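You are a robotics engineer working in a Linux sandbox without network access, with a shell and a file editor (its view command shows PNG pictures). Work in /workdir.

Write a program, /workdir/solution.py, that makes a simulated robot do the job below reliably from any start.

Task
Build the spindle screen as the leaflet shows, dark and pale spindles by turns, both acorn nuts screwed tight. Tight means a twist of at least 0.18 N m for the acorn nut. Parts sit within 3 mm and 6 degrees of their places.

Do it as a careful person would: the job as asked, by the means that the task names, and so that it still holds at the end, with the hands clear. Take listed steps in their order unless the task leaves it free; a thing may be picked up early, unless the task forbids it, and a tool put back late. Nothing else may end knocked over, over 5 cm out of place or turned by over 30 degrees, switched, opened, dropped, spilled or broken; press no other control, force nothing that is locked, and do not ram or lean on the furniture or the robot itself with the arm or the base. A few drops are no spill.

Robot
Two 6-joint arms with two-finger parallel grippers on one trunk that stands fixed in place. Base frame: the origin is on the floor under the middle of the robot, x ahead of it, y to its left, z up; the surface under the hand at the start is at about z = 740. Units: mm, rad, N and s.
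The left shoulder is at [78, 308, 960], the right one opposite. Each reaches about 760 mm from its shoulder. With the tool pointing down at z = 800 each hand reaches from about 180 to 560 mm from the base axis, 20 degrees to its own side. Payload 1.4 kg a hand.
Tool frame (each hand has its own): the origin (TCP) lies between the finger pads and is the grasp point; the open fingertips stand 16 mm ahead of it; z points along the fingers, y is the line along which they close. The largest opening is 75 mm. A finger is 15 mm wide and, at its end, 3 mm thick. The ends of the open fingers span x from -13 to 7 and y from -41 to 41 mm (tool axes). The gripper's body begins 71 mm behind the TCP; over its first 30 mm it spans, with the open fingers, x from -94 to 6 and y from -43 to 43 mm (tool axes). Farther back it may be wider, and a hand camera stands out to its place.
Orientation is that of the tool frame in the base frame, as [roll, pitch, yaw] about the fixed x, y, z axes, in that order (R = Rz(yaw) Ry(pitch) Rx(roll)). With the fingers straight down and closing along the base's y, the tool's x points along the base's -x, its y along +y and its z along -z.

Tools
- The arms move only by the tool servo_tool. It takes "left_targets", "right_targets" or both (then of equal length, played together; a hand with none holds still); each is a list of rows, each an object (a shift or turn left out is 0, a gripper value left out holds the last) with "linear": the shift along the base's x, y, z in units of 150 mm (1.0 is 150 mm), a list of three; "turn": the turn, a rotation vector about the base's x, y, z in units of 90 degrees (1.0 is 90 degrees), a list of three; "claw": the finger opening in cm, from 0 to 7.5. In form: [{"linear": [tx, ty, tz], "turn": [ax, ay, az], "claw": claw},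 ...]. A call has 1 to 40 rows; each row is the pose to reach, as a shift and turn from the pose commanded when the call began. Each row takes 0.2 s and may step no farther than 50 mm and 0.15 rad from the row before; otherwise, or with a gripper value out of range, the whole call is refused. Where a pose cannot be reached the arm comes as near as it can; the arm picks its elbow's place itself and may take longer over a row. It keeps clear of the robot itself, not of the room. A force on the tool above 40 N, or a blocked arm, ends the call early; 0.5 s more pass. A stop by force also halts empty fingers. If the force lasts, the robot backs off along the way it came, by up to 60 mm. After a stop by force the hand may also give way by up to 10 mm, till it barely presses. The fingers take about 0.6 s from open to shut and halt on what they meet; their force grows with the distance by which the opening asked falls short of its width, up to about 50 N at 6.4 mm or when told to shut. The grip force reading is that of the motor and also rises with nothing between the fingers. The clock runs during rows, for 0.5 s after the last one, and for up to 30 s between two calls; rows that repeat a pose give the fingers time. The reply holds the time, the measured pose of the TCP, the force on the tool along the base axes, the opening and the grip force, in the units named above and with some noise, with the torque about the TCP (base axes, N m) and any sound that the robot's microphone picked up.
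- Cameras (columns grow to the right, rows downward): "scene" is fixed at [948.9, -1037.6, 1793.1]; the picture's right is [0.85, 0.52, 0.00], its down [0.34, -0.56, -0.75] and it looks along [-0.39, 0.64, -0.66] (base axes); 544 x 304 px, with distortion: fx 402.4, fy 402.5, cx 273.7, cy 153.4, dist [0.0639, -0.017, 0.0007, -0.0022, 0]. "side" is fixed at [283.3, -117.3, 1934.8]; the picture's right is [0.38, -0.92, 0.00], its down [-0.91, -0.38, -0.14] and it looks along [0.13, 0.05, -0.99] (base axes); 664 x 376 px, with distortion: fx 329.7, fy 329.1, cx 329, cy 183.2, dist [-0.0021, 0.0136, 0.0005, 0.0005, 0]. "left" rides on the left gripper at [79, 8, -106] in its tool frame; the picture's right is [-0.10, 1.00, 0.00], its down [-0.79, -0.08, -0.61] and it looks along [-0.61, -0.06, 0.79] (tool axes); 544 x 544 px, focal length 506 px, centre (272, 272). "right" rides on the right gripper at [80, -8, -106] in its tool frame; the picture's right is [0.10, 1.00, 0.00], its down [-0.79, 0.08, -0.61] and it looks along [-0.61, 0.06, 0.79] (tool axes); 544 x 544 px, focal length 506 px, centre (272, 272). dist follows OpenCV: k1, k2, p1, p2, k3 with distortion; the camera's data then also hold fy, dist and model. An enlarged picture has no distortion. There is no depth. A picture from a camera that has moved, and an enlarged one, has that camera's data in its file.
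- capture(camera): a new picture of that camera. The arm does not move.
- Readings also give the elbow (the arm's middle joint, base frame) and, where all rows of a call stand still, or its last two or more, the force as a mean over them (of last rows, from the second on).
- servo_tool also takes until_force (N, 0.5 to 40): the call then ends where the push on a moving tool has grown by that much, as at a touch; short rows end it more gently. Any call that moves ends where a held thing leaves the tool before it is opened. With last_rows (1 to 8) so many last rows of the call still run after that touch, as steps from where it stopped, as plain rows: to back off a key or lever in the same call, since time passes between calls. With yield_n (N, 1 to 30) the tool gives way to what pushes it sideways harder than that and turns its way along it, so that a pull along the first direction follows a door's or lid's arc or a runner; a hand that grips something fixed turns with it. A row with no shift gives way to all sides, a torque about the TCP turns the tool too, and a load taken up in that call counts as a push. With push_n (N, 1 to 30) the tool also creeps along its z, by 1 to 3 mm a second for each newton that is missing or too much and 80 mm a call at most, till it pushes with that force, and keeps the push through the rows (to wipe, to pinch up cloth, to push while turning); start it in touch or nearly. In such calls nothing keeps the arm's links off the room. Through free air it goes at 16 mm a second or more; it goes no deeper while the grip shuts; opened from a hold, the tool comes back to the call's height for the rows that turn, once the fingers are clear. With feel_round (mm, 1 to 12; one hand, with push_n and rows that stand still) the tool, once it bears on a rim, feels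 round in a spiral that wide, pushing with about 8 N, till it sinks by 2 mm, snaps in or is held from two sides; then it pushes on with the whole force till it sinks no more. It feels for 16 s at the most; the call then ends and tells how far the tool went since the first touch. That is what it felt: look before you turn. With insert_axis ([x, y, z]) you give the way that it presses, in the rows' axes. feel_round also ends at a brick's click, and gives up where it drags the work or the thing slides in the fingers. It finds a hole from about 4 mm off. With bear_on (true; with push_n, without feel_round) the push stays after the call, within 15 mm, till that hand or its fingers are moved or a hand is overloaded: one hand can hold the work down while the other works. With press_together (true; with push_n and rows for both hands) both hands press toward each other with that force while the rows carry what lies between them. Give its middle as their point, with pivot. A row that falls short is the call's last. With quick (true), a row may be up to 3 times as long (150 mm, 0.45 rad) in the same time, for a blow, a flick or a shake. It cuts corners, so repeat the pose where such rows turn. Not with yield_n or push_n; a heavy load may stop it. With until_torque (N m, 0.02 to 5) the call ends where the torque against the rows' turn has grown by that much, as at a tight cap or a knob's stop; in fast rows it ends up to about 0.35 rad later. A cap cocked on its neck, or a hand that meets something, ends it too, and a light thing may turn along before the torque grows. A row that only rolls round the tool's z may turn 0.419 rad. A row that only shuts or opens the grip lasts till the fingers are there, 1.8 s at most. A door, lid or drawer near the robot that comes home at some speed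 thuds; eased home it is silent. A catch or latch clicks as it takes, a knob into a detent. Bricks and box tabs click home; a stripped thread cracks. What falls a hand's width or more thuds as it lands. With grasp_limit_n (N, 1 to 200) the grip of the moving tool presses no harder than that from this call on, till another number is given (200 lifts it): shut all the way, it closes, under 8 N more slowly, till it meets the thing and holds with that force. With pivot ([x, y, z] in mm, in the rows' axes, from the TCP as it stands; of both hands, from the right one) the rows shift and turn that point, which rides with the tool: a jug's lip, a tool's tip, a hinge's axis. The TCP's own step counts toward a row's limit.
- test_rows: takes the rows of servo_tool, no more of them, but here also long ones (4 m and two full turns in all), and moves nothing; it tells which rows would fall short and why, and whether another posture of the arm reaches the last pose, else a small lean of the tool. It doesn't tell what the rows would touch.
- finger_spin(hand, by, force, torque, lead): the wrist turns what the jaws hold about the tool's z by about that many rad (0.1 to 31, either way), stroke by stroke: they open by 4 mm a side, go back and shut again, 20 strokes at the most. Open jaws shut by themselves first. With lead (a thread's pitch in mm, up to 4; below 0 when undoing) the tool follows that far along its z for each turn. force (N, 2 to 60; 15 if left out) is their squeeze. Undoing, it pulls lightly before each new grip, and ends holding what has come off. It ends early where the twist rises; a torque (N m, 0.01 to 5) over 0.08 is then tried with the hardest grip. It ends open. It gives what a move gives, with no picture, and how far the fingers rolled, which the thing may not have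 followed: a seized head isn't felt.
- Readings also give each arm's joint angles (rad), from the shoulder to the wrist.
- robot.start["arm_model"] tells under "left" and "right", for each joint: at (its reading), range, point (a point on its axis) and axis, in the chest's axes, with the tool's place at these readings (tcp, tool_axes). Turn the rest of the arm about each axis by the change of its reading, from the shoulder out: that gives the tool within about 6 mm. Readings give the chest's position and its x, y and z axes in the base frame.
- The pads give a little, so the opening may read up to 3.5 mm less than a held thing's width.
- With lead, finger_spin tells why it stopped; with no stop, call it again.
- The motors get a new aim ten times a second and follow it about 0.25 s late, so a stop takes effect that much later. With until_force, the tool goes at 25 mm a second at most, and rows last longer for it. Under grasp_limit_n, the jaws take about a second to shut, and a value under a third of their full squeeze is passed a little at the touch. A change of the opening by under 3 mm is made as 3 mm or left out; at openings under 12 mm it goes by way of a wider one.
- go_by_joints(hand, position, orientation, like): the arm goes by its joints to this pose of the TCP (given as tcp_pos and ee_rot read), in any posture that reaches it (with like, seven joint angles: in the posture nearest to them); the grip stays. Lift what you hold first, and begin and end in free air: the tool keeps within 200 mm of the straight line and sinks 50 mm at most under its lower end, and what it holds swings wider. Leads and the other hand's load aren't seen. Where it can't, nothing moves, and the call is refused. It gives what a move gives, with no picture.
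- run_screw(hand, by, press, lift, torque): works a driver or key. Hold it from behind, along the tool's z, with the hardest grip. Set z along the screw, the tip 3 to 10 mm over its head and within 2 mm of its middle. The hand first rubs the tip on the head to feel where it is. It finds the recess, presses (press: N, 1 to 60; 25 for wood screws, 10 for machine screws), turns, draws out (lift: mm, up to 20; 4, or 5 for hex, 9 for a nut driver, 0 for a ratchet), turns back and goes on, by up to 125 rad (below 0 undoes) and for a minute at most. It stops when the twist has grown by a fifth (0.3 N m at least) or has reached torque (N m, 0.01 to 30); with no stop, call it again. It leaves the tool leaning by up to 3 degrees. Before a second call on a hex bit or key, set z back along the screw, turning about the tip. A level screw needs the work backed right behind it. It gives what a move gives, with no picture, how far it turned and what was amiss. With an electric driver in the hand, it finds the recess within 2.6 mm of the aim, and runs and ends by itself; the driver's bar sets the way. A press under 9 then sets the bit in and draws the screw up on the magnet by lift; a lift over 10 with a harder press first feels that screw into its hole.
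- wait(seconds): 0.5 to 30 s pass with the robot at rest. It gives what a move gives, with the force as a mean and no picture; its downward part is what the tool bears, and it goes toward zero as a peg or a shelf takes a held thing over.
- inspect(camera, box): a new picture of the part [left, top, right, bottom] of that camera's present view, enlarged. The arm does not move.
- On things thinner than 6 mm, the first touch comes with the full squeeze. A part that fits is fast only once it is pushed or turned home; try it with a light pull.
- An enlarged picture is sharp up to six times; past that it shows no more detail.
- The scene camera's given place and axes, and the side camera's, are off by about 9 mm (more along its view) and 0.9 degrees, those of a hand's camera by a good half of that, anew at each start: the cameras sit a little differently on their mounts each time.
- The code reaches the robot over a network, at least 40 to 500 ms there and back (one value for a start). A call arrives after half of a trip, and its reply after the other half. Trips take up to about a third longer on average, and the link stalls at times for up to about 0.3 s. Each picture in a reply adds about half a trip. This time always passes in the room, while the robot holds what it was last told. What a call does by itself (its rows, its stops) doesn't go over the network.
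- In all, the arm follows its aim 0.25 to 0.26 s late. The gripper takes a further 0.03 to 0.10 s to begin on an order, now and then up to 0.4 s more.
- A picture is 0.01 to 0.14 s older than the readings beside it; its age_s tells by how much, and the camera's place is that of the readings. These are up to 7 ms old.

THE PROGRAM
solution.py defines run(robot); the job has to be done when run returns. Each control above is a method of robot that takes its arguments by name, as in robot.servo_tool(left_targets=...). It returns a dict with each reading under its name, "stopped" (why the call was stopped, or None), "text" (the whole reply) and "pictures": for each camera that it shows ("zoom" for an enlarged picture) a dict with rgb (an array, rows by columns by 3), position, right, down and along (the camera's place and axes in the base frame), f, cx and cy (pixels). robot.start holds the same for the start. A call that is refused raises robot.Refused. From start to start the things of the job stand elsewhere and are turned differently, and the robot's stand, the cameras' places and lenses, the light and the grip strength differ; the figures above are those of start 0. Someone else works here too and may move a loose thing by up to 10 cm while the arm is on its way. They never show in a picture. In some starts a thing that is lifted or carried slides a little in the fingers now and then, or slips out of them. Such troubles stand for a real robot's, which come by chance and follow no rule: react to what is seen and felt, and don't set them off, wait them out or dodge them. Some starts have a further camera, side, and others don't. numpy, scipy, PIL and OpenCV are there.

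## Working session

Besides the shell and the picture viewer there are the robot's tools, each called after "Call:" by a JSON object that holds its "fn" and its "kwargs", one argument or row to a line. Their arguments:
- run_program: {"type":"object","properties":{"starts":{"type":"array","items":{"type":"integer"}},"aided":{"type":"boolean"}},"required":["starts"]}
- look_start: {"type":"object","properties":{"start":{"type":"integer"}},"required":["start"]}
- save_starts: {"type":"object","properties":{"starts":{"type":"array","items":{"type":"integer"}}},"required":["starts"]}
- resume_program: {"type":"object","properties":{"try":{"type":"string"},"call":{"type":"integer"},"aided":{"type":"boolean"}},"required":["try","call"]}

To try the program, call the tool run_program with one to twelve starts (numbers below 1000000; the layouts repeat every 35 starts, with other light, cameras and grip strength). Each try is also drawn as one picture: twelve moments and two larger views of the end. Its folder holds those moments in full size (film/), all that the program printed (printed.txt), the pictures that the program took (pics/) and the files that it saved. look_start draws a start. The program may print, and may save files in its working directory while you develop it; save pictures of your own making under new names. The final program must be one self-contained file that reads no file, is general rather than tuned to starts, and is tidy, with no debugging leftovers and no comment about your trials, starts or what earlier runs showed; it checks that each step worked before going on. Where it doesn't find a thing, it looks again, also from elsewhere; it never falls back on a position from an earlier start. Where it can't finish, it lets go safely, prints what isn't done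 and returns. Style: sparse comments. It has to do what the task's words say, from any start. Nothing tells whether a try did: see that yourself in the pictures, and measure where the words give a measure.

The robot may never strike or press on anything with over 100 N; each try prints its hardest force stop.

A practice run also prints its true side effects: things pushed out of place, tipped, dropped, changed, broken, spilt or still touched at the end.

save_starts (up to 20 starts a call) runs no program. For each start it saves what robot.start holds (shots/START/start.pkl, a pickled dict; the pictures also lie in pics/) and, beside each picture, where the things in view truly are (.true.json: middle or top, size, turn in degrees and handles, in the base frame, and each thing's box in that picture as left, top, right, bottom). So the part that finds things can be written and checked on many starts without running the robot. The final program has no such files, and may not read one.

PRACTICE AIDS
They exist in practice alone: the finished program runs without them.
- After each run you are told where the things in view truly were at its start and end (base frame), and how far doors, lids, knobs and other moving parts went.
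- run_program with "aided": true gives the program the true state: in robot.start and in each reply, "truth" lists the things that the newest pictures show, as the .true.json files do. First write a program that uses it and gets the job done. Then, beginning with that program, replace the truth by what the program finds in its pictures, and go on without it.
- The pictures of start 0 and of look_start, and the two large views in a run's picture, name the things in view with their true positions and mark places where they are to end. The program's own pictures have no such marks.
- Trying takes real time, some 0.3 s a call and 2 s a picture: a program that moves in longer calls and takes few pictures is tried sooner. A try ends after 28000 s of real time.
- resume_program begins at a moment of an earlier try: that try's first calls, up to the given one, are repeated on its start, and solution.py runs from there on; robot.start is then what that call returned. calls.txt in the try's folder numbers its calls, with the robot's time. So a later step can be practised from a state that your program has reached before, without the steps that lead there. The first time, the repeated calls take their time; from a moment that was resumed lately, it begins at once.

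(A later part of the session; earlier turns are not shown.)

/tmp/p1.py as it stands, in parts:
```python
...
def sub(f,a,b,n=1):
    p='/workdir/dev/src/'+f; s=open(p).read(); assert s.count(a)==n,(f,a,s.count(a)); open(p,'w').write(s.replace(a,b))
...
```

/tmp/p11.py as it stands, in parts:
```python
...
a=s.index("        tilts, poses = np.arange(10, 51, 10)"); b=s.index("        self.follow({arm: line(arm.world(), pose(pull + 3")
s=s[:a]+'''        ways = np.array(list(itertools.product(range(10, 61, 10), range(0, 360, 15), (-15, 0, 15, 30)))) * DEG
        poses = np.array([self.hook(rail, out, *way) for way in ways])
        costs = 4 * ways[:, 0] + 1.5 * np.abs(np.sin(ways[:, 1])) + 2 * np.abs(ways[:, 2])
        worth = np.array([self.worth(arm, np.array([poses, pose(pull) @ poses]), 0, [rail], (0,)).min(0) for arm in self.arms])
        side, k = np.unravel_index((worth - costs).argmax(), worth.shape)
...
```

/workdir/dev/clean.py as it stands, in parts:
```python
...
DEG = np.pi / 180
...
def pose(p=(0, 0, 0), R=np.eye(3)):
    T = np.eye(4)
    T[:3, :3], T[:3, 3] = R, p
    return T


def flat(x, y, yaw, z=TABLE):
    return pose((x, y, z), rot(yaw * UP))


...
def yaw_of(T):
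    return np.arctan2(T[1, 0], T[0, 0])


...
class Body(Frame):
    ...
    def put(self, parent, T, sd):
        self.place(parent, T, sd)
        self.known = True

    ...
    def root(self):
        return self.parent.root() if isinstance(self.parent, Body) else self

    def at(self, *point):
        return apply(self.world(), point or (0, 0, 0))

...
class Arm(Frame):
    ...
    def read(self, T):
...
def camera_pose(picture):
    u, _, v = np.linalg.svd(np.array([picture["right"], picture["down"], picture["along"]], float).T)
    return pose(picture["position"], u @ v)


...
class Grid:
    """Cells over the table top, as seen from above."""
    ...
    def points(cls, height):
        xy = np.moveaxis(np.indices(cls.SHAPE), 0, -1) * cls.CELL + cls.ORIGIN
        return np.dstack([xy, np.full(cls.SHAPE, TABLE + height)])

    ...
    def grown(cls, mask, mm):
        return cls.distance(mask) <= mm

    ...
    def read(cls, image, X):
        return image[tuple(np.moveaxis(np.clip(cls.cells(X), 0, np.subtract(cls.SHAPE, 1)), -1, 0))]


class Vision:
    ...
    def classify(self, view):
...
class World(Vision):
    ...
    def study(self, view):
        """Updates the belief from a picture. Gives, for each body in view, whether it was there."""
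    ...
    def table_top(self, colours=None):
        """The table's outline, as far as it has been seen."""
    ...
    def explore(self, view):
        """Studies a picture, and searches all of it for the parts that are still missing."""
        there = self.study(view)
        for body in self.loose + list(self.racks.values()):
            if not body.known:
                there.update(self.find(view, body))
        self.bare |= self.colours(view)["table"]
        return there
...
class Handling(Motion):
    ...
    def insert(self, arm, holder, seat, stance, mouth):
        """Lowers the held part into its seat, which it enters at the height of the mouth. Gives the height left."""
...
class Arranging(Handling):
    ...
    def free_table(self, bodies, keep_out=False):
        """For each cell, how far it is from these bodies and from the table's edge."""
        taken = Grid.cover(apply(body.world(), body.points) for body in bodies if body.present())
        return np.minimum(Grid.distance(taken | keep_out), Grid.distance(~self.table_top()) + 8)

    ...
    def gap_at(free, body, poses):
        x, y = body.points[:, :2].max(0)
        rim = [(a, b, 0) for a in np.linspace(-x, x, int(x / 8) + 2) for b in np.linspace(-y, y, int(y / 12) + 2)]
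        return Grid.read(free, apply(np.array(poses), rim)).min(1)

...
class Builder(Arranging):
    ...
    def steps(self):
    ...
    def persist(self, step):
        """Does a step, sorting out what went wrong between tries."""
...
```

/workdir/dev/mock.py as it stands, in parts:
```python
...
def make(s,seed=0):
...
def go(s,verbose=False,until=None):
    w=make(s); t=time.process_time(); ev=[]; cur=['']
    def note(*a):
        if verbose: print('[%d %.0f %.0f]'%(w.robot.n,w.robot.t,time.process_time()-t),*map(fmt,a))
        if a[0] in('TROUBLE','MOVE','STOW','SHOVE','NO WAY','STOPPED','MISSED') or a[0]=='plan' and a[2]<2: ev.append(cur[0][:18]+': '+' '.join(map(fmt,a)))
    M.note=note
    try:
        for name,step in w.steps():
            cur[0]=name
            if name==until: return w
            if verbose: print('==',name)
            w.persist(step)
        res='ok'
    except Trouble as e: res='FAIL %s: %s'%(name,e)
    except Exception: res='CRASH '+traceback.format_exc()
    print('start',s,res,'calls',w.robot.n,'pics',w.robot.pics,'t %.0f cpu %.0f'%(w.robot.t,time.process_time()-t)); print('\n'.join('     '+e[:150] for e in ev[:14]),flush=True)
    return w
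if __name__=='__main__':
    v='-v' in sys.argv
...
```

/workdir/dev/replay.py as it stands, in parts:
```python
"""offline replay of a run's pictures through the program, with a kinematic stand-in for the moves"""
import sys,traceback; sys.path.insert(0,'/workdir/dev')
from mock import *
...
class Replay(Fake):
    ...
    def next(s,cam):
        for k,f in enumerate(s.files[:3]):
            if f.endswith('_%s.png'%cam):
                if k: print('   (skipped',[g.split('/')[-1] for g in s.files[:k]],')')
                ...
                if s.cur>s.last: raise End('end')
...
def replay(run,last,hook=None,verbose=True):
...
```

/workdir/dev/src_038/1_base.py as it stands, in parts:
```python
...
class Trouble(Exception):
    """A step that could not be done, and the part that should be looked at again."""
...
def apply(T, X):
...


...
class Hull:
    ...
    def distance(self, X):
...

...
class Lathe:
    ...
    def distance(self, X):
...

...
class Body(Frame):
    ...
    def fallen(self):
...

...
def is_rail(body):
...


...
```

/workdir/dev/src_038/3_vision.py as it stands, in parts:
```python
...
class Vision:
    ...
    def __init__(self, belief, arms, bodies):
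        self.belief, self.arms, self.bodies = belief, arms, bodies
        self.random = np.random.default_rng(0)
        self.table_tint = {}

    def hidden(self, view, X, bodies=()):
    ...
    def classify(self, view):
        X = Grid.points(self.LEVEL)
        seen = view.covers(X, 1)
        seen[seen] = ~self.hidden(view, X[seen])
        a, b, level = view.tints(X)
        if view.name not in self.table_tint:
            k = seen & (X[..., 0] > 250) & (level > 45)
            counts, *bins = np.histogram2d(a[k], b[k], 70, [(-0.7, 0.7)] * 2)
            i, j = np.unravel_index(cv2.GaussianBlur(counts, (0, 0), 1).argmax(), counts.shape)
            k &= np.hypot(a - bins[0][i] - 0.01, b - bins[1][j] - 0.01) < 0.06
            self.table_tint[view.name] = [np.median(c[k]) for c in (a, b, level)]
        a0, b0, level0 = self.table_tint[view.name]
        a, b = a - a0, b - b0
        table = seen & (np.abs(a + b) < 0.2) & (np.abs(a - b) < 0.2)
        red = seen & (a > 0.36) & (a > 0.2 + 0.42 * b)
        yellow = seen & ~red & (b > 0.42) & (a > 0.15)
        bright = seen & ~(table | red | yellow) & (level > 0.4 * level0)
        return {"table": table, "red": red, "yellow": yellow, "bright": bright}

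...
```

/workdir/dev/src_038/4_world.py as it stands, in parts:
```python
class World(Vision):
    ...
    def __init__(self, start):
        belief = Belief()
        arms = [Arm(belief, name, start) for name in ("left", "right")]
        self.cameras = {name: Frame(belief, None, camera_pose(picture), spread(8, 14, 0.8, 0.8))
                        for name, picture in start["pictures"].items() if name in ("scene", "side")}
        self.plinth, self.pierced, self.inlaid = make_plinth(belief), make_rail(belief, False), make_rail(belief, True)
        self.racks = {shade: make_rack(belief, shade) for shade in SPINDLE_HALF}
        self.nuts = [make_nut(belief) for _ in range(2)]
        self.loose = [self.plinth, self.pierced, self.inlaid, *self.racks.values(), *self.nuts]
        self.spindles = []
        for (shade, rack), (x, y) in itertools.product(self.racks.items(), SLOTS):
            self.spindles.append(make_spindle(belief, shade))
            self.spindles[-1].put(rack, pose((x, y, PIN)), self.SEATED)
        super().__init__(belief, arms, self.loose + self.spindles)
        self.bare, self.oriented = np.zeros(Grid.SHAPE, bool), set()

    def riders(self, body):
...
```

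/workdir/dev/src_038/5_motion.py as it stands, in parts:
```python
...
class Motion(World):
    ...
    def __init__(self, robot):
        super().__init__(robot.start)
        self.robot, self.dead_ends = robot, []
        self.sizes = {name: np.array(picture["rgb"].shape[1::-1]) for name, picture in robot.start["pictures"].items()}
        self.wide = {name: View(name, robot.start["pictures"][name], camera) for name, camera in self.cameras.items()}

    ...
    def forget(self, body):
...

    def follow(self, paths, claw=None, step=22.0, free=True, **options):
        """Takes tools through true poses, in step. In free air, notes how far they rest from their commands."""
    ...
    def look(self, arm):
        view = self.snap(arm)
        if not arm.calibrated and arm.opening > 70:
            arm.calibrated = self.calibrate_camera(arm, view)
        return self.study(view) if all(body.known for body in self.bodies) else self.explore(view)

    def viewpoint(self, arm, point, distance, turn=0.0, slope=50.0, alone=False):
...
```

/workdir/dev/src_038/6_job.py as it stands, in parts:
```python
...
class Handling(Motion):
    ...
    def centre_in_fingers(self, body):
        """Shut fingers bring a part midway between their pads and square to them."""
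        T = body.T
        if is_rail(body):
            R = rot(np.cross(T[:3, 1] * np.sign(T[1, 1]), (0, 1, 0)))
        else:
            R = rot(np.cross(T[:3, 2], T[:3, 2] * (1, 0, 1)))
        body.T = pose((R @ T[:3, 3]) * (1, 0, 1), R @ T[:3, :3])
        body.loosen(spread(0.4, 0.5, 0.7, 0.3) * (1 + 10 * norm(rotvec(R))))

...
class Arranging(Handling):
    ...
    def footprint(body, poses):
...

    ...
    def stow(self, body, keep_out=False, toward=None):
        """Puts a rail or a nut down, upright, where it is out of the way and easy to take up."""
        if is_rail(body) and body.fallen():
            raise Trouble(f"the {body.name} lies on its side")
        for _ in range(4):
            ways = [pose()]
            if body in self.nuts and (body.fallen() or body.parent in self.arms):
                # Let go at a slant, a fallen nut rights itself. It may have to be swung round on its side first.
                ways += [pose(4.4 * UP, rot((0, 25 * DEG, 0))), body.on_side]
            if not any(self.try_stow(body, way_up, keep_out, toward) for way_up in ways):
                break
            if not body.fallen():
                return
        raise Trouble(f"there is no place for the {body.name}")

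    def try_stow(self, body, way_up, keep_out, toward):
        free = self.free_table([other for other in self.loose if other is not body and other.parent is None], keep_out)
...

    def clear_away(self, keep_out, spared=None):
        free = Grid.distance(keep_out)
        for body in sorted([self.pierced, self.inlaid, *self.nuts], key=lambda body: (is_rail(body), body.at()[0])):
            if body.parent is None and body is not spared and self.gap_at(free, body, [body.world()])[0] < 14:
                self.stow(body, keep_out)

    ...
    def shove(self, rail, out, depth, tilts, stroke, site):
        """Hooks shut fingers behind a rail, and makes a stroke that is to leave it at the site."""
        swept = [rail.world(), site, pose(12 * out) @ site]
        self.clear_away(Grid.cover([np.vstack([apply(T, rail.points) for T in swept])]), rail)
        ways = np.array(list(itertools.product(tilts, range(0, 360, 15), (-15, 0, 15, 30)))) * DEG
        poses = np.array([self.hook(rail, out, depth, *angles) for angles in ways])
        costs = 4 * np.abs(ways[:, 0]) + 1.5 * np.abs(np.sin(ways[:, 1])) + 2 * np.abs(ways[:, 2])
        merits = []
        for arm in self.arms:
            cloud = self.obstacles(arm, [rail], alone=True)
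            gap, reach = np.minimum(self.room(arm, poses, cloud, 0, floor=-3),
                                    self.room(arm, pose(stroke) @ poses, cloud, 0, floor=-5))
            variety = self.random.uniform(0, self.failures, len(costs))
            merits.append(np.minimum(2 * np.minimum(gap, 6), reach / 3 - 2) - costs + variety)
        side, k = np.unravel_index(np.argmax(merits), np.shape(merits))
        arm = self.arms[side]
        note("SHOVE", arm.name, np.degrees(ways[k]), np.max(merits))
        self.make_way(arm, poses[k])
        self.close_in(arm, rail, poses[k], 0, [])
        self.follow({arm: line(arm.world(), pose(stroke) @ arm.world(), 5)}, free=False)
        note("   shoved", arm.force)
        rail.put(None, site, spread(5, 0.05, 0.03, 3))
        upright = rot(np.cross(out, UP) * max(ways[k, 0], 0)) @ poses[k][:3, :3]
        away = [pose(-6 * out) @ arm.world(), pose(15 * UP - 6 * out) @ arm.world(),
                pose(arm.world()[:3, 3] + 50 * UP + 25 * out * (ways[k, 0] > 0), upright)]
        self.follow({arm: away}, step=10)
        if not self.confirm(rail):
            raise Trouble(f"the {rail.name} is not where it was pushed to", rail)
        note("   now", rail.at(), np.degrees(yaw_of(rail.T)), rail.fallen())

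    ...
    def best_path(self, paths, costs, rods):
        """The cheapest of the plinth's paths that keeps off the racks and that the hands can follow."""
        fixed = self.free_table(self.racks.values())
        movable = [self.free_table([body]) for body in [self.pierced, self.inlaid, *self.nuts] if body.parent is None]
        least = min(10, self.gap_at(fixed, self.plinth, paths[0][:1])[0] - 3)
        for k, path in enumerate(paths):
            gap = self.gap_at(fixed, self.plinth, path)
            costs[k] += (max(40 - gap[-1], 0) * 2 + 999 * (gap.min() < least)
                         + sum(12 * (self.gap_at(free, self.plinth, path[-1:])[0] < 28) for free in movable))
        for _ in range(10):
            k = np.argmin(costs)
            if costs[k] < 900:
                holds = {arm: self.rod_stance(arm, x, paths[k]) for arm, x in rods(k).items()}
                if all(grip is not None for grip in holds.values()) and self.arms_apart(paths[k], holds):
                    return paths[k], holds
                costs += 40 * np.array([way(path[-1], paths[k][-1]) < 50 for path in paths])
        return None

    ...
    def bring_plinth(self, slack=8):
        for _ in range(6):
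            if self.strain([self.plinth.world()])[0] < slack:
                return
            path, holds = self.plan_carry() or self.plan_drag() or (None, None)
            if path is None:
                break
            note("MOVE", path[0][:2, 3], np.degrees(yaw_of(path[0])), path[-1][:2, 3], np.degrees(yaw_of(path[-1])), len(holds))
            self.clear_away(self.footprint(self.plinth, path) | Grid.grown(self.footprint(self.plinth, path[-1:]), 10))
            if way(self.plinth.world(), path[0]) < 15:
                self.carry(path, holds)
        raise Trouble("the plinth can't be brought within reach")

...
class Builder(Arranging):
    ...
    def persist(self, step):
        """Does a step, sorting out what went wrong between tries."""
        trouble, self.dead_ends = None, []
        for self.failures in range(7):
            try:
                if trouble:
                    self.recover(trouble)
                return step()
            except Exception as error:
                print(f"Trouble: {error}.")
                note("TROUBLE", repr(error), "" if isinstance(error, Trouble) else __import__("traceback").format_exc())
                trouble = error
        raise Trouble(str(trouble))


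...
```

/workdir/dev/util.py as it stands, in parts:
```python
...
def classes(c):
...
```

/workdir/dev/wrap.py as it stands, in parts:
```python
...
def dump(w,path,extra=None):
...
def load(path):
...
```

```bash
cd /workdir; cat > /tmp/r1346.py <<'EOF'
import sys; sys.path.insert(0,'/workdir/dev')
from replay import *
w=replay('040_start1346',130,lambda w:' '.join('%s%s'%(b.name[:3],b.at()[:2].round(0)) for b in w.loose[1:3]+w.nuts))
for k in('study','explore'): w.__dict__.pop(k,None)
w.robot=None; pickle.dump(w,open('/tmp/w1346.pkl','wb'))
EOF
cat > /tmp/r1341.py <<'EOF'
import sys,warnings,traceback; sys.path.insert(0,'/workdir/dev')
from replay import *
def show(*a,**k): print('WARNING',a[0]); traceback.print_stack(limit=9)
warnings.showwarning=show
replay('040_start1341',45,None,False)
EOF
python /tmp/r1346.py 2>&1 | cut -c1-200; python /tmp/r1341.py 2>&1 | cut -c1-200
```

```text
== finding the parts
2 side gap 0 jump 4.8 0.6 bad [] plinth [548.5  15.2] 7.7 pie[215. 171.] inl[ 225. -273.] nut[267. 246.] nut[ 323. -164.]
3 scene gap 0 jump 9.1 0.4 bad [] plinth [548.6  14.1] 8.0 pie[214. 168.] inl[ 228. -276.] nut[265. 243.] nut[ 324. -166.]
      orient dark rack 2.0 1.2 7
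      orient pale rack nan nan 0
7 left gap 5 jump 6.7 1.4 bad [] plinth [547.3   6.8] 8.0 pie[213. 160.] inl[ 226. -283.] nut[265. 236.] nut[ 322. -173.]
      orient pale rack nan nan 1
10 left gap 5 jump 1.2 0.4 bad [] plinth [545.8   6.6] 7.8 pie[212. 161.] inl[ 223. -282.] nut[264. 236.] nut[ 320. -173.]
      orient pale rack nan nan 0
13 left gap 7 jump 1.9 0.3 bad [] plinth [545.9   6.1] 7.8 pie[212. 161.] inl[ 224. -283.] nut[264. 236.] nut[ 320. -173.]
      orient pale rack 1.9 1.3 7
17 left gap 3 jump 1.3 0.2 bad [] plinth [544.8   6. ] 7.7 pie[211. 161.] inl[ 222. -283.] nut[263. 236.] nut[ 319. -173.]
20 left gap 4 jump 1.3 0.5 bad [] plinth [544.7   6.2] 7.7 pie[211. 161.] inl[ 222. -282.] nut[262. 236.] nut[ 318. -173.]
25 right gap 4 jump 6.9 2.2 bad [] plinth [544.5   5.9] 7.7 pie[210. 161.] inl[ 222. -283.] nut[262. 236.] nut[ 318. -174.]
27 right gap 2 jump 2.1 0.5 bad [] plinth [544.1   5.7] 7.6 pie[210. 161.] inl[ 221. -283.] nut[262. 236.] nut[ 318. -174.]
31 right gap 5 jump 1.1 0.3 bad [] plinth [543.9   5.5] 7.6 pie[210. 161.] inl[ 221. -282.] nut[262. 236.] nut[ 317. -173.]
35 right gap 3 jump 1.3 0.1 bad [] plinth [544.2   5.8] 7.6 pie[210. 161.] inl[ 222. -282.] nut[262. 236.] nut[ 318. -173.]
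38 right gap 4 jump 0.4 0.1 bad [] plinth [543.8   6.8] 7.6 pie[210. 162.] inl[ 221. -281.] nut[262. 237.] nut[ 317. -173.]
== bringing the plinth within reach
      MOVE [544.   7.] 7.6 [458.  11.] 3.8 1
47 right gap 3 jump 0.8 0.1 bad [] plinth [543.6   6.8] 7.6 pie[210. 162.] inl[ 221. -281.] nut[261. 237.] nut[ 317. -173.]
      seen True 0.7 [-0. -0. -0.  0.  0.  0.]
50 right gap 2 jump 0.2 0.1 bad [] plinth [543.6   6.8] 7.6 pie[210. 162.] inl[ 221. -281.] nut[261. 237.] nut[ 317. -173.]
      seen True 0.6 [-0. -0. -0.  0.  0.  0.]
      rods [9] [array([0, 0, 0])]
         carry True [([-0.1, 0.0, -0.1], [-0.0, 0.0, 0.0])] [array([0, 0, 0])] [9]
         carry True [([-0.1, 0.0, -0.1], [-0.0, 0.0, 0.0])] [array([0, 0, 0])] [9]
         carry True [([-0.0, -0.1, -0.1], [-0.0, 0.0, -0.0])] [array([0, 0, 0])] [9]
diverged at /workdir/runs/040_start1346/pics/065_right.png, wanted left
== finding the parts
2 side gap 0 jump 2.1 0.4 bad [] plinth [489.6 -18.2] 87.7 
3 scene gap 0 jump 19.2 0.4 bad ['pale spindle'] plinth [500.  -16.2] 88.1 
7 left gap 3 jump 8.3 2.7 bad [] plinth [502.8 -21.9] 87.9 
10 left gap 3 jump 1.2 0.3 bad [] plinth [502.9 -21.7] 87.8 
13 left gap 5 jump 0.6 0.6 bad [] plinth [502.8 -21.4] 87.8 
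15 left gap 2 jump 1.4 0.1 bad [] plinth [502.9 -21.7] 87.8 
18 left gap 4 jump 0.5 0.2 bad [] plinth [502.6 -21.8] 87.8 
24 right gap 1 jump 6.2 4.9 bad [] plinth [504.6 -21.8] 87.8 
27 right gap 1 jump 2.5 0.3 bad [] plinth [504.8 -22.1] 87.8 
29 right gap 5 jump 0.6 0.5 bad [] plinth [504.8 -22.2] 87.7 
32 right gap 1 jump 0.9 0.2 bad [] plinth [506. -23.] 87.7 
36 right gap 5 jump 0.1 0.2 bad [] plinth [505.9 -22.8] 87.7 
== bringing the plinth within reach
43 left gap 4 jump 1.1 0.1 bad [] plinth [504.8 -22.8] 87.7 
45 left gap 1 jump 0.9 0.1 bad [] plinth [505.2 -22.8] 87.7 
end
```

```bash
cd /workdir; cat > dev/stress.py <<'EOF'
"""mock on jittered layouts; spindles are put in by decree unless 'full' is given"""
import sys; sys.path.insert(0,'/workdir/dev')
from mock import *
def jitter(w,rg,amount):
    g=rg.uniform(-9,9)
    for a in w.arms: a.base.T=pose((g,0,0))@a.base.T
    for b in w.loose: b.T=pose((g,0,0))@b.T
    w.bare=np.roll(w.bare,int(round(g/3)),0)
    for b in w.loose:
        free=w.free_table([o for o in w.loose if o is not b]); g0=w.gap_at(free,b,[b.T])[0]
        for _ in range(30):
            r=amount*(4 if b in w.nuts else 1)
            T=flat(*(b.T[:2,3]+rg.uniform(-r,r,2)),yaw_of(b.T)+rg.uniform(-1,1)*amount/4*DEG)
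            if w.gap_at(free,b,[T])[0]>=min(g0,20) and (b not in w.nuts or T[0,3]>200): b.T=T; break
class Noisy(Mock):
    def carry(s,path,holds):
        super().carry(path,holds)
        if len(holds)==1: s.plinth.T=s.plinth.T@flat(*s.rg.normal(0,(4,3,1.2*DEG)),0)
def go(args,verbose=False):
    s,seed,amount,full=args
    w=make(s,seed); w.__class__=Noisy; w.rg=rg=np.random.default_rng(1000*s+seed); w.random=np.random.default_rng(seed); jitter(w,rg,amount)
    t=time.process_time(); ev=[]; cur=['']
    def note(*a):
        if verbose and a[0] in('TROUBLE','MOVE','STOW','SHOVE','NO WAY','STOPPED','MISSED','plan'): print(cur[0],*map(fmt,a))
        if a[0] in('TROUBLE','MOVE','STOW','SHOVE'): ev.append(cur[0][:12]+': '+' '.join(map(fmt,a)))
    M.note=note; name=''
    if verbose: print([(b.name,b.at()[:2].round(),round(np.degrees(yaw_of(b.T)))) for b in w.loose])
    try:
        for name,step in w.steps():
            cur[0]=name
            if not full:
                if name.startswith('spindle'):
                    holder,seat,shade=step.args
                    next(p for p in w.spindles if shade in p.name and p.root() is not w.plinth).put(holder,seat,w.SEATED); continue
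                if name.startswith(('check','tight','finding')): continue
            w.persist(step)
        res='ok'
    except Trouble as e: res='FAIL %s: %s'%(name,e)
    except Exception: res='CRASH '+traceback.format_exc()
    nt=sum('TROUBLE' in e for e in ev)
    print(s,seed,res,'troubles',nt,'moves',sum('MOVE' in e for e in ev),'stows',sum('STOW' in e for e in ev),'cpu %.0f'%(time.process_time()-t),flush=True)
    if res!='ok': print('\n'.join('     '+e[:130] for e in ev[:5]),flush=True)
    return w if verbose else res=='ok'
if __name__=='__main__':
    from multiprocessing import Pool
    L=eval(sys.argv[1]); S=eval(sys.argv[2])
    with Pool(2) as p: R=p.map(go,[(s,k,float(sys.argv[3]),len(sys.argv)>4) for k in S for s in L],1)
    print('ok',sum(R),'of',len(R))
EOF
time timeout 560 python dev/stress.py "[16,15]" "range(12)" 6
```

```text
15 0 ok troubles 0 moves 2 stows 2 cpu 13
16 0 ok troubles 0 moves 2 stows 3 cpu 18
15 1 ok troubles 0 moves 2 stows 2 cpu 13
16 1 ok troubles 0 moves 2 stows 3 cpu 18
15 2 ok troubles 0 moves 2 stows 2 cpu 14
16 2 ok troubles 0 moves 2 stows 3 cpu 19
15 3 ok troubles 0 moves 2 stows 2 cpu 13
16 3 ok troubles 0 moves 2 stows 3 cpu 19
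15 4 ok troubles 0 moves 2 stows 1 cpu 13
Trouble: there is no place for the pierced rail.
Trouble: there is no place for the pierced rail.
Trouble: there is no place for the pierced rail.
Trouble: the pierced rail can't be found.
Trouble: the pierced rail can't be found.
Trouble: the pierced rail can't be found.
Trouble: the pierced rail can't be found.
16 4 FAIL bringing the plinth within reach: the pierced rail can't be found troubles 7 moves 4 stows 1 cpu 25
     bringing the: MOVE [545.   3.] -171.5 [458.  10.] -176.5 1
     bringing the: MOVE [452.   8.] -176.8 [ 360. -105.] -100.0 2
     bringing the: STOW nut [ 464. -180.] 0.0 39.0
     bringing the: TROUBLE Trouble('there is no place for the pierced rail') 
     bringing the: MOVE [452.   8.] -176.8 [ 360. -105.] -100.0 2
16 5 ok troubles 0 moves 2 stows 3 cpu 18
15 5 ok troubles 0 moves 2 stows 1 cpu 13
15 6 ok troubles 0 moves 2 stows 2 cpu 13
16 6 ok troubles 0 moves 2 stows 3 cpu 18
15 7 ok troubles 0 moves 2 stows 2 cpu 14
16 7 ok troubles 0 moves 2 stows 3 cpu 21
15 8 ok troubles 0 moves 2 stows 1 cpu 13
16 8 ok troubles 0 moves 3 stows 3 cpu 23
15 9 ok troubles 0 moves 2 stows 3 cpu 15
16 9 ok troubles 0 moves 2 stows 3 cpu 18
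15 10 ok troubles 0 moves 2 stows 2 cpu 14
Trouble: there is no place for the pierced rail.
Trouble: there is no place for the pierced rail.
Trouble: there is no place for the pierced rail.
Trouble: the pierced rail can't be found.
Trouble: the pierced rail can't be found.
Trouble: the pierced rail can't be found.
Trouble: the pierced rail can't be found.
16 10 FAIL bringing the plinth within reach: the pierced rail can't be found troubles 7 moves 4 stows 1 cpu 26
     bringing the: MOVE [540.   9.] -172.2 [458.  12.] -175.8 1
     bringing the: MOVE [449.  12.] -175.5 [370. -90.] -105.0 2
     bringing the: STOW nut [ 280. -340.] 0.0 38.4
     bringing the: TROUBLE Trouble('there is no place for the pierced rail') 
     bringing the: MOVE [449.  12.] -175.5 [370. -90.] -105.0 2
16 11 ok troubles 0 moves 2 stows 3 cpu 19
15 11 ok troubles 0 moves 2 stows 2 cpu 14
ok 22 of 24
real	3m29.388s
user	6m46.196s
sys	0m1.435s
```

```bash
cd /workdir; cat > /tmp/p23.py <<'EOF'
exec(open('/tmp/p1.py').read().split("sub('1_base.py'")[0])
sub('5_motion.py','self.robot, self.dead_ends = robot, []','self.robot, self.dead_ends, self.stuck = robot, [], []')
sub('6_job.py','''            if not body.fallen():
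                return
        raise Trouble(f"there is no place for the {body.name}")
''','''            if not body.fallen():
                return
        self.stuck.append(body)
        raise Trouble(f"there is no place for the {body.name}")
''')
sub('6_job.py','def clear_away(self, keep_out, spared=None):','def clear_away(self, keep_out, spared):')
sub('6_job.py','if body.parent is None and body is not spared and','if body.parent is None and body not in spared and')
sub('6_job.py','for T in swept])]), rail)','for T in swept])]), [rail])')
sub('6_job.py','''        """The cheapest of the plinth's paths that keeps off the racks and that the hands can follow."""
        fixed = self.free_table(self.racks.values())
''','''        """The cheapest of the plinth's paths that keeps off what can't be moved and that the hands can follow."""
        fixed = self.free_table([*self.racks.values(), *self.stuck])
''')
sub('6_job.py','''            self.clear_away(self.footprint(self.plinth, path) | Grid.grown(self.footprint(self.plinth, path[-1:]), 10))
''','''            swept = self.footprint(self.plinth, path) | Grid.grown(self.footprint(self.plinth, path[-1:]), 10)
            self.clear_away(swept, self.stuck)
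''')
sub('6_job.py','trouble, self.dead_ends = None, []','trouble, self.dead_ends, self.stuck = None, [], []')
EOF
python /tmp/p23.py && sh dev/build.sh; python - <<'EOF'
s=open('/workdir/dev/stress.py').read()
s=s.replace("class Noisy(Mock):\n","class Noisy(Mock):\n    def forget(s,b): pass\n")
open('/workdir/dev/stress.py','w').write(s)
EOF
cat > /tmp/v.py <<'EOF'
import sys; sys.path.insert(0,'/workdir/dev')
from stress import *
go((int(sys.argv[1]),int(sys.argv[2]),float(sys.argv[3]),False),True)
EOF
python /tmp/v.py 16 4 6 > /tmp/a.log & python /tmp/v.py 16 10 6 | cut -c1-200; wait; cut -c1-200 /tmp/a.log
```

```text
[('plinth', array([540.,   9.]), -172), ('pierced rail', array([207., 167.]), 91), ('inlaid rail', array([ 216., -286.]), -100), ('dark rack', array([385., 254.]), -99), ('pale rack', array([ 499., -3
bringing the plinth within reach MOVE [540.   9.] -172.2 [458.  12.] -175.8 1
bringing the plinth within reach MOVE [449.  12.] -175.5 [370. -90.] -105.0 2
bringing the plinth within reach plan nut 11.5 ('right', [0.17, 0.04, -0.98, -3.64, -0.97, 22.35])
bringing the plinth within reach STOW nut [ 280. -340.] 0.0 38.4
bringing the plinth within reach plan pierced rail -99 None
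bringing the plinth within reach plan pierced rail -99 None
bringing the plinth within reach plan pierced rail -99 None
bringing the plinth within reach plan pierced rail -99 None
bringing the plinth within reach plan pierced rail -99 None
bringing the plinth within reach plan pierced rail -99 None
bringing the plinth within reach plan pierced rail -99 None
bringing the plinth within reach plan pierced rail -99 None
bringing the plinth within reach plan pierced rail -99 None
bringing the plinth within reach plan pierced rail -99 None
bringing the plinth within reach plan pierced rail -99 None
bringing the plinth within reach plan pierced rail -99 None
bringing the plinth within reach plan pierced rail -99 None
bringing the plinth within reach plan pierced rail -99 None
bringing the plinth within reach plan pierced rail -99 None
bringing the plinth within reach plan pierced rail -99 None
bringing the plinth within reach plan pierced rail -99 None
bringing the plinth within reach plan pierced rail -99 None
bringing the plinth within reach plan pierced rail -99 None
bringing the plinth within reach plan pierced rail -99 None
Trouble: there is no place for the pierced rail.
bringing the plinth within reach TROUBLE Trouble('there is no place for the pierced rail') 
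bringing the plinth within reach MOVE [449.  12.] -175.5 [370. -90.] -105.0 2
bringing the plinth within reach plan inlaid rail 2.3 ('left', [0.64, -0.0, -0.77, -63.0, 0.0, 21.0])
bringing the plinth within reach STOW inlaid rail [488. 380.] -66.0 34.8
the pierced rail plan pierced rail -99 None
the pierced rail plan nut 11.4 ('left', [0.09, -0.15, -0.98, -1.88, 3.26, 22.35])
the pierced rail STOW nut [296. 400.] 0.0 37.2
the pierced rail SHOVE left [ 30. 180.   0.] 9.9
the pierced rail plan pierced rail 9.9 ('right', [0.17, 0.0, -0.98, -21.0, 0.0, 21.0])
the inlaid rail plan inlaid rail 8.5 ('left', [0.64, -0.0, -0.77, -0.0, 0.0, 21.0])
the first nut plan nut 11.2 ('left', [0.24, -0.24, -0.94, -3.47, 3.47, 21.99])
the second nut plan nut 11.5 ('right', [0.17, 0.04, -0.98, -3.64, -0.97, 22.35])
16 10 ok troubles 1 moves 3 stows 3 cpu 20
[('plinth', array([545.,   3.]), -171), ('pierced rail', array([209., 163.]), 90), ('inlaid rail', array([ 226., -280.]), -101), ('dark rack', array([391., 258.]), -100), ('pale rack', array([ 509., -
bringing the plinth within reach MOVE [545.   3.] -171.5 [458.  10.] -176.5 1
bringing the plinth within reach MOVE [452.   8.] -176.8 [ 360. -105.] -100.0 2
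bringing the plinth within reach plan nut 11.9 ('right', [0.15, 0.09, -0.98, -3.26, -1.88, 22.35])
bringing the plinth within reach STOW nut [ 464. -180.] 0.0 39.0
bringing the plinth within reach plan pierced rail -99 None
bringing the plinth within reach plan pierced rail -99 None
bringing the plinth within reach plan pierced rail -99 None
bringing the plinth within reach plan pierced rail -99 None
bringing the plinth within reach plan pierced rail -99 None
bringing the plinth within reach plan pierced rail -99 None
bringing the plinth within reach plan pierced rail -99 None
bringing the plinth within reach plan pierced rail -99 None
bringing the plinth within reach plan pierced rail -99 None
bringing the plinth within reach plan pierced rail -99 None
bringing the plinth within reach plan pierced rail -99 None
bringing the plinth within reach plan pierced rail -99 None
bringing the plinth within reach plan pierced rail -99 None
bringing the plinth within reach plan pierced rail -99 None
bringing the plinth within reach plan pierced rail -99 None
bringing the plinth within reach plan pierced rail -99 None
bringing the plinth within reach plan pierced rail -99 None
bringing the plinth within reach plan pierced rail -99 None
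bringing the plinth within reach plan pierced rail -99 None
bringing the plinth within reach plan pierced rail -99 None
Trouble: there is no place for the pierced rail.
bringing the plinth within reach TROUBLE Trouble('there is no place for the pierced rail') 
bringing the plinth within reach MOVE [452.   8.] -176.8 [ 360. -105.] -100.0 2
bringing the plinth within reach plan inlaid rail 9.0 ('right', [0.0, 0.0, -1.0, -21.0, 0.0, 21.0])
bringing the plinth within reach STOW inlaid rail [ 264. -400.] -66.0 28.8
the pierced rail plan pierced rail -99 None
the pierced rail plan nut 11.6 ('left', [0.12, -0.12, -0.98, -2.66, 2.66, 22.35])
the pierced rail STOW nut [280. 400.] 0.0 39.6
the pierced rail SHOVE left [ 10. 270.   0.] 9.8
the pierced rail plan pierced rail 10.9 ('right', [0.17, 0.0, -0.98, -0.0, 0.0, 21.0])
the inlaid rail plan inlaid rail 10.7 ('right', [-0.17, 0.0, -0.98, 0.0, -0.0, 21.0])
the first nut plan nut 11.7 ('left', [0.12, -0.12, -0.98, -2.66, 2.66, 22.35])
the second nut plan nut 11.6 ('right', [0.09, 0.15, -0.98, -1.88, -3.26, 22.35])
16 4 ok troubles 1 moves 3 stows 3 cpu 20
```

```bash
cd /workdir; cat > /tmp/p24.py <<'EOF'
exec(open('/tmp/p1.py').read().split("sub('1_base.py'")[0])
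sub('5_motion.py','''        return self.study(view) if all(body.known for body in self.bodies) else self.explore(view)
''','''        # A camera's first picture is a wide one, and teaches it the table's colour.
        settled = arm.name in self.table_tint and all(body.known for body in self.bodies)
        return self.study(view) if settled else self.explore(view)
''')
EOF
python /tmp/p24.py && sh dev/build.sh
(timeout 3000 python dev/stress.py "range(35)" "range(20,24)" 15 > /tmp/stress.log 2>&1 &)
cat > /tmp/tint.py <<'EOF'
import sys; sys.path.insert(0,'/workdir/dev')
from wrap import *
M.note=lambda *a:None
X=Grid.points(11)
for f in sorted(glob.glob('/workdir/runs/040_start1341/pics/*t.json'),key=lambda f:int(f.split('/')[-1].split('_')[0])):
    j=json.load(open(f)); C=apply(inv(camera_pose(j)),X.reshape(-1,3)); u=C[:,:2]/np.maximum(C[:,2:],1e-3)*j['f']+272
    k=(C[:,2]>20)&(u>1).all(1)&(u[:,0]<543)&(u[:,1]<450)&(X.reshape(-1,3)[:,0]>250)
    if k.sum()<150: print(f.split('/')[-1],'cells beyond x=250:',k.sum())
ims=[]
for d in sorted(glob.glob('/workdir/runs/035_start*')):
    T={'left':[],'right':[]}
    for f in sorted(glob.glob(d+'/ov/*.pkl'))[:13]:
        w,view=load(f)
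        if view.name in T:
            w.table_tint.pop(view.name,None); c=w.classify(view); T[view.name].append(w.table_tint[view.name])
            if len(T[view.name])==1 and view.name=='left':
                im=classes(c); im[(w.table_top()&~(sum(c.values())>0))[::-1,::-1]]=(70,70,70); ims.append(im)
    for k,v in T.items(): v=np.array(v); print(d[-4:],k,'first',v[0].round(2),'median',np.median(v,0).round(2),'range',np.ptp(v,axis=0).round(2),flush=True)
cv2.imwrite('/tmp/m.png',np.vstack([np.hstack(ims[k:k+3]) for k in range(0,12,3)])[...,::-1])
EOF
python /tmp/tint.py
```

```text
592_left.json cells beyond x=250: 0
594_left.json cells beyond x=250: 0
625_left.json cells beyond x=250: 31
1239 left first [-0.18 -0.13 82.9 ] median [-0.17 -0.13 96.16] range [ 0.03  0.02 22.43]
1239 right first [-0.14 -0.09 99.29] median [-0.14 -0.09 92.68] range [0.02 0.02 9.77]
1271 left first [ -0.18  -0.13 107.33] median [ -0.18  -0.13 105.35] range [ 0.02  0.02 17.12]
1271 right first [ -0.17  -0.12 104.87] median [-0.17 -0.12 96.53] range [ 0.01  0.01 11.35]
1273 left first [-0.19 -0.12 95.02] median [ -0.18  -0.11 101.4 ] range [ 0.03  0.02 27.2 ]
1273 right first [-0.14 -0.11 89.33] median [-0.14 -0.11 89.33] range [ 0.02  0.02 13.33]
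1275 left first [ -0.17  -0.12 100.77] median [ -0.16  -0.11 106.14] range [ 0.04  0.03 36.37]
1275 right first [ -0.16  -0.12 102.23] median [-0.15 -0.12 88.6 ] range [ 0.24  0.28 17.81]
1276 left first [-0.13 -0.13 98.83] median [ -0.13  -0.12 111.09] range [ 0.03  0.02 23.4 ]
1276 right first [-0.14 -0.12 93.85] median [-0.14 -0.12 87.05] range [ 0.02  0.02 12.72]
1277 left first [  0.1    0.11 135.62] median [-0.11 -0.11 97.6 ] range [ 0.23  0.24 53.07]
1277 right first [ -0.12  -0.1  104.12] median [-0.12 -0.11 95.85] range [ 0.02  0.01 18.69]
1280 left first [ -0.18  -0.11 104.4 ] median [ -0.18  -0.11 105.6 ] range [ 0.03  0.03 33.53]
1280 right first [ -0.2   -0.14 113.17] median [ -0.19  -0.14 108.68] range [ 0.02  0.01 18.09]
1281 left first [ -0.16  -0.12 100.34] median [ -0.15  -0.11 104.75] range [ 0.03  0.03 26.73]
1281 right first [ -0.14  -0.1  111.  ] median [-0.14 -0.12 97.04] range [ 0.02  0.02 22.71]
1282 left first [ -0.15  -0.09 104.22] median [ -0.14  -0.09 129.41] range [ 0.03  0.02 49.85]
1282 right first [ -0.16  -0.14 104.94] median [ -0.16  -0.14 101.72] range [ 0.02  0.01 12.89]
1283 left first [ -0.14  -0.12 104.38] median [ -0.14  -0.12 105.22] range [ 0.03  0.02 31.77]
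1283 right first [ -0.14  -0.11 116.85] median [ -0.14  -0.11 108.54] range [ 0.03  0.03 13.71]
1285 left first [  0.09   0.1  131.13] median [ -0.11  -0.13 106.95] range [ 0.23  0.24 42.71]
1285 right first [ -0.16  -0.1  110.16] median [ -0.16  -0.11 103.75] range [ 0.02  0.02 11.48]
1287 left first [-0.1  -0.09 94.58] median [-0.09 -0.08 92.3 ] range [ 0.04  0.03 30.11]
1287 right first [-0.11 -0.1  84.38] median [-0.1  -0.1  86.79] range [ 0.22  0.23 71.43]
```

View /tmp/m.png

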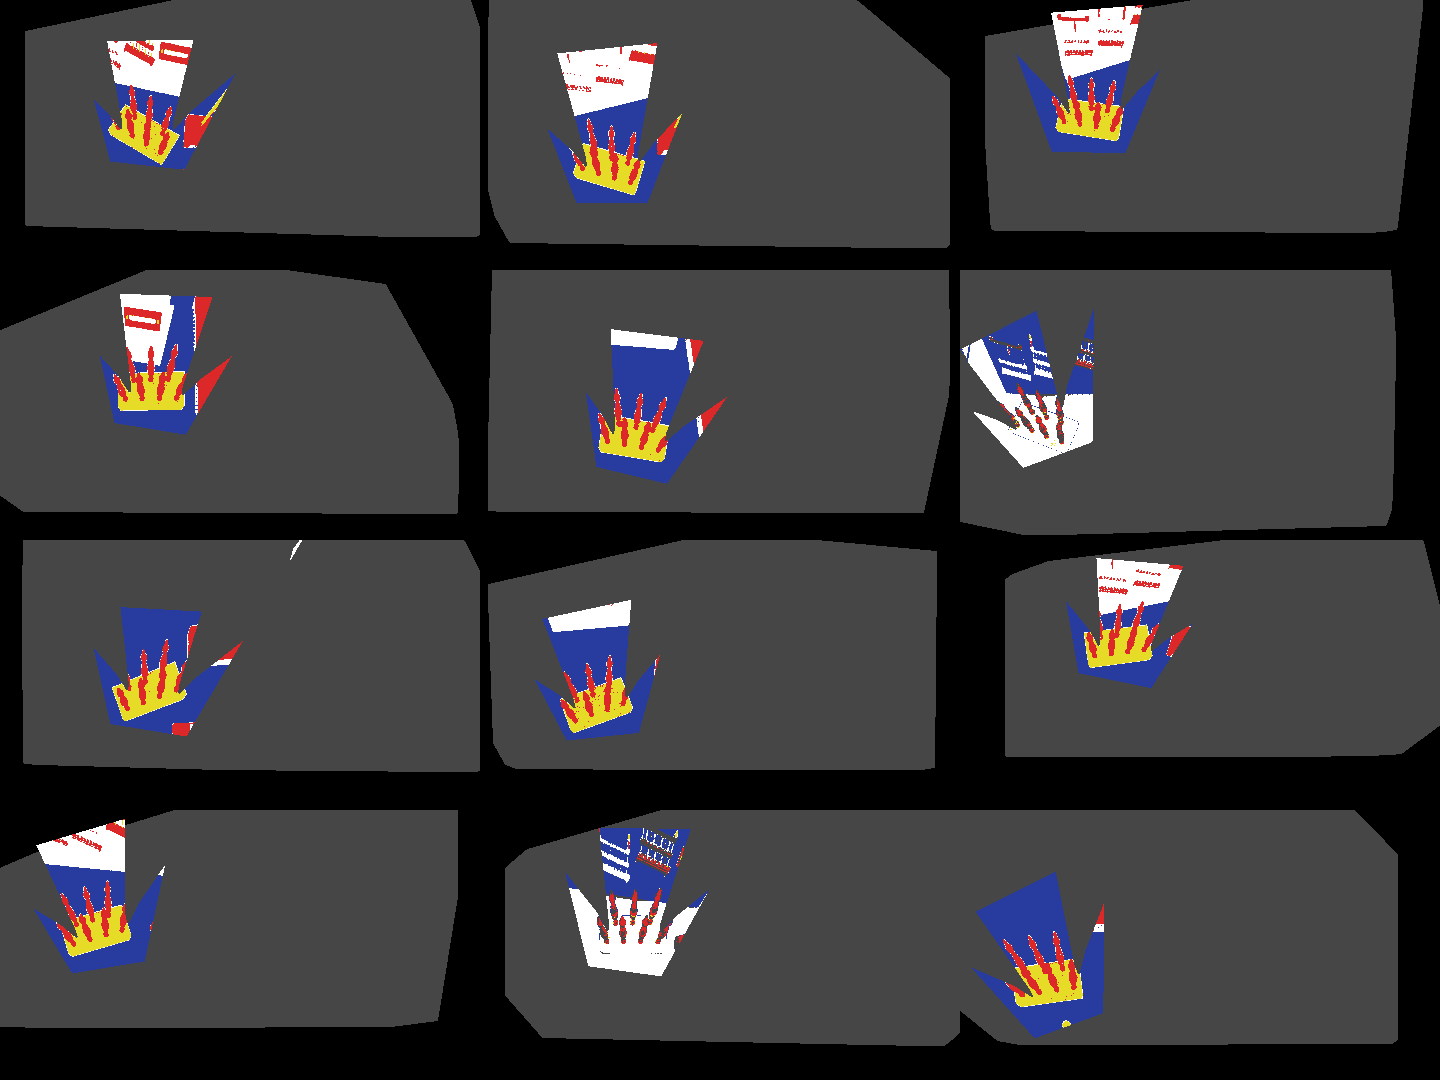

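```bash
cd /workdir; cat > /tmp/p25.py <<'EOF'
exec(open('/tmp/p1.py').read().split("sub('1_base.py'")[0])
sub('3_vision.py','''        self.table_tint = {}
''','''        self.table_tint, self.bare = {}, np.zeros(Grid.SHAPE, bool)
''')
sub('3_vision.py','''            k = seen & (X[..., 0] > 250) & (level > 45)
''','''            k = seen & (level > 45) & (self.bare if (seen & self.bare).sum() > 300 else X[..., 0] > 250)
''')
sub('4_world.py','''        self.bare, self.oriented = np.zeros(Grid.SHAPE, bool), set()
''','''        self.oriented = set()
''')
EOF
python /tmp/p25.py && sh dev/build.sh; sed -i '/^for f in sorted(glob.glob(.\/workdir\/runs\/040/,/cells beyond/d' /tmp/tint.py; python /tmp/tint.py; cat /tmp/stress.log | grep -v " ok troubles 0" | grep -v "^Trouble"; grep -c " ok " /tmp/stress.log
```

```text
1239 left first [-0.18 -0.13 83.51] median [-0.17 -0.13 98.42] range [ 0.03  0.02 21.97]
1239 right first [-0.13 -0.09 99.69] median [-0.13 -0.09 93.83] range [ 0.02  0.02 10.07]
1271 left first [ -0.18  -0.13 107.93] median [ -0.18  -0.13 105.53] range [ 0.03  0.02 20.64]
1271 right first [ -0.17  -0.12 105.44] median [-0.17 -0.12 96.86] range [ 0.01  0.01 12.74]
1273 left first [-0.19 -0.12 95.52] median [ -0.18  -0.11 101.7 ] range [ 0.03  0.02 26.62]
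1273 right first [-0.14 -0.11 89.51] median [-0.14 -0.11 89.51] range [ 0.02  0.02 13.33]
1275 left first [ -0.17  -0.12 100.72] median [ -0.16  -0.11 106.1 ] range [ 0.03  0.03 37.58]
1275 right first [ -0.16  -0.12 102.48] median [-0.16 -0.12 88.  ] range [ 0.04  0.03 17.14]
1276 left first [-0.13 -0.13 99.02] median [ -0.13  -0.12 107.94] range [ 0.03  0.02 24.18]
1276 right first [-0.14 -0.12 94.03] median [-0.14 -0.12 87.09] range [ 0.02  0.02 12.32]
1277 left first [-0.13 -0.12 84.92] median [-0.12 -0.11 90.12] range [ 0.03  0.03 19.43]
1277 right first [ -0.12  -0.1  105.06] median [-0.12 -0.11 95.92] range [ 0.02  0.01 19.51]
1280 left first [ -0.18  -0.11 104.94] median [ -0.18  -0.11 105.51] range [ 0.03  0.03 33.14]
1280 right first [ -0.2   -0.14 113.43] median [ -0.19  -0.14 108.87] range [ 0.02  0.01 17.15]
1281 left first [ -0.16  -0.12 100.86] median [ -0.16  -0.11 105.07] range [ 0.04  0.03 24.03]
1281 right first [ -0.14  -0.11 109.54] median [-0.14 -0.12 97.34] range [ 0.02  0.02 18.05]
1282 left first [ -0.15  -0.09 104.41] median [ -0.14  -0.09 130.79] range [ 0.03  0.02 49.69]
1282 right first [ -0.16  -0.14 105.06] median [ -0.16  -0.14 102.19] range [ 0.02  0.01 12.6 ]
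1283 left first [ -0.14  -0.12 104.68] median [ -0.14  -0.12 105.38] range [ 0.03  0.02 30.96]
1283 right first [ -0.14  -0.11 117.09] median [ -0.14  -0.11 108.79] range [ 0.03  0.03 13.55]
1285 left first [-0.14 -0.13 77.16] median [-0.14 -0.13 95.65] range [ 0.07  0.05 40.85]
1285 right first [ -0.16  -0.1  110.52] median [ -0.16  -0.11 104.83] range [ 0.02  0.02 12.71]
1287 left first [-0.1  -0.1  94.97] median [-0.09 -0.08 93.35] range [ 0.04  0.03 29.8 ]
1287 right first [-0.11 -0.1  84.77] median [-0.1  -0.1  87.03] range [0.03 0.02 4.27]
8
```

View /tmp/m.png

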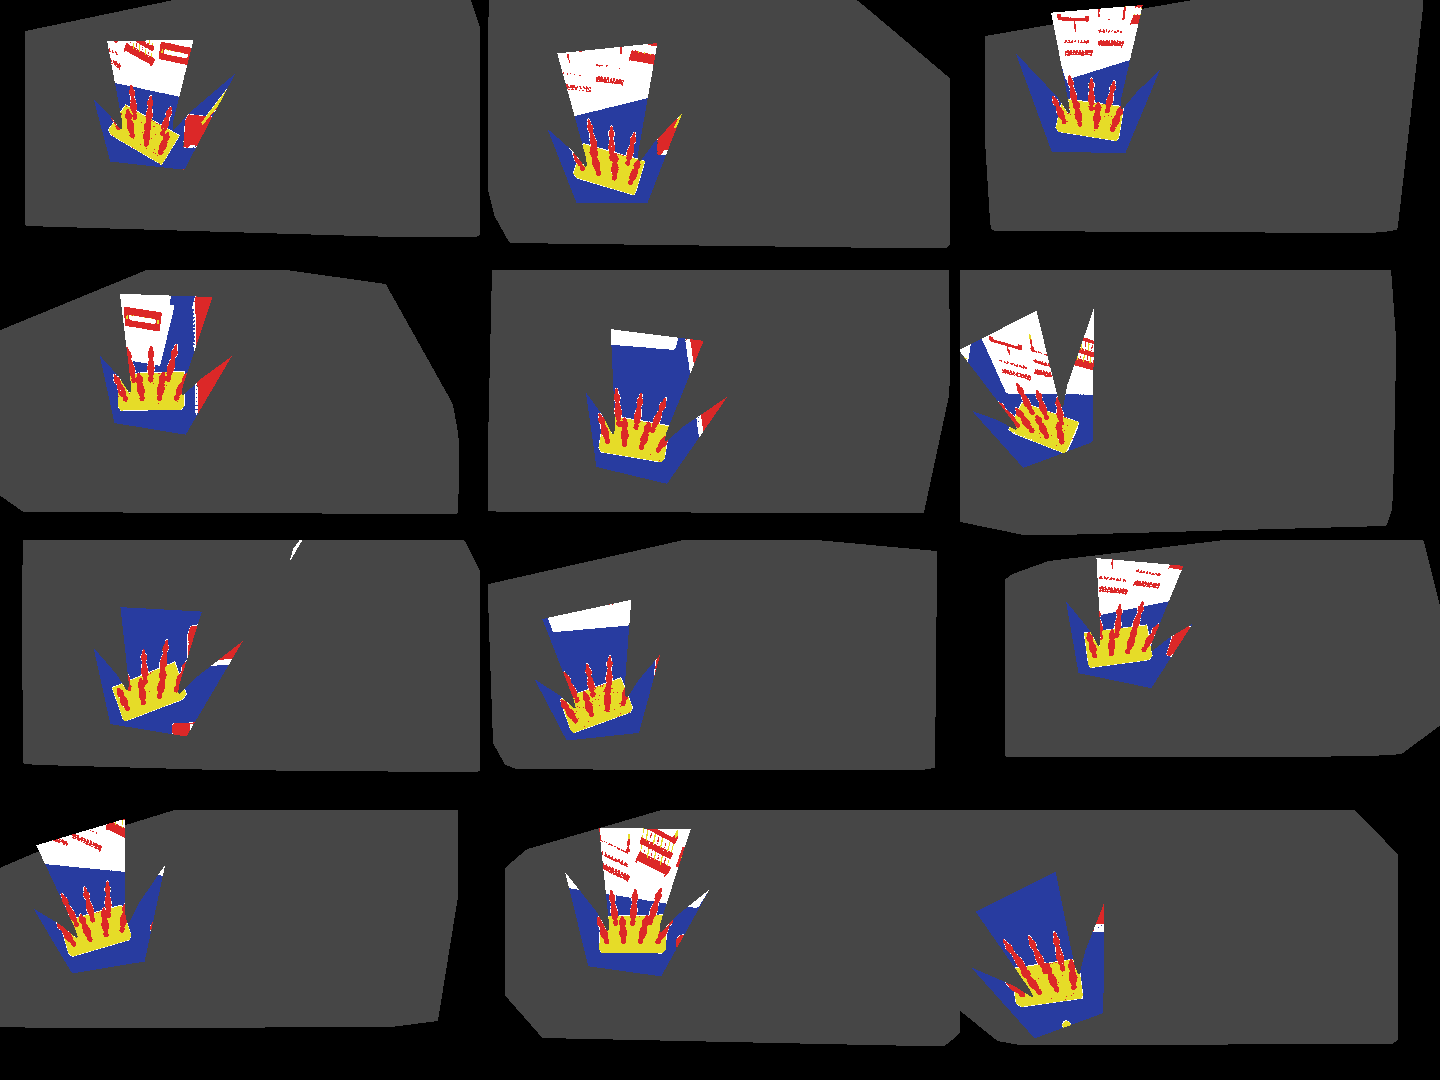

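```bash
cd /workdir; cat > /tmp/p26.py <<'EOF'
exec(open('/tmp/p1.py').read().split("sub('1_base.py'")[0])
sub('6_job.py','''        if is_rail(body):
            cost += np.abs(y) / 200 + 3 * np.abs(sites[:, 0, 0])
''','''        # The leaflet stands somewhere at the back, where no bare table was seen.
        cost += 4 * (self.gap_at(Grid.distance(~self.bare & (Grid.points(0)[..., 0] > 500)), body, sites) < 15)
        if is_rail(body):
            cost += np.abs(y) / 200 + 3 * np.abs(sites[:, 0, 0])
''')
EOF
python /tmp/p26.py && sh dev/build.sh; sleep 540; grep -v " ok troubles 0" /tmp/stress.log | grep -v "^Trouble" | cut -c1-170; grep -c " ok " /tmp/stress.log
```

```text
1 23 FAIL bringing the plinth within reach: the plinth can't be brought within reach troubles 7 moves 0 stows 0 cpu 10
     bringing the: TROUBLE Trouble("the plinth can't be brought within reach") 
     bringing the: TROUBLE Trouble("the plinth can't be brought within reach") 
     bringing the: TROUBLE Trouble("the plinth can't be brought within reach") 
     bringing the: TROUBLE Trouble("the plinth can't be brought within reach") 
     bringing the: TROUBLE Trouble("the plinth can't be brought within reach") 
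118
```

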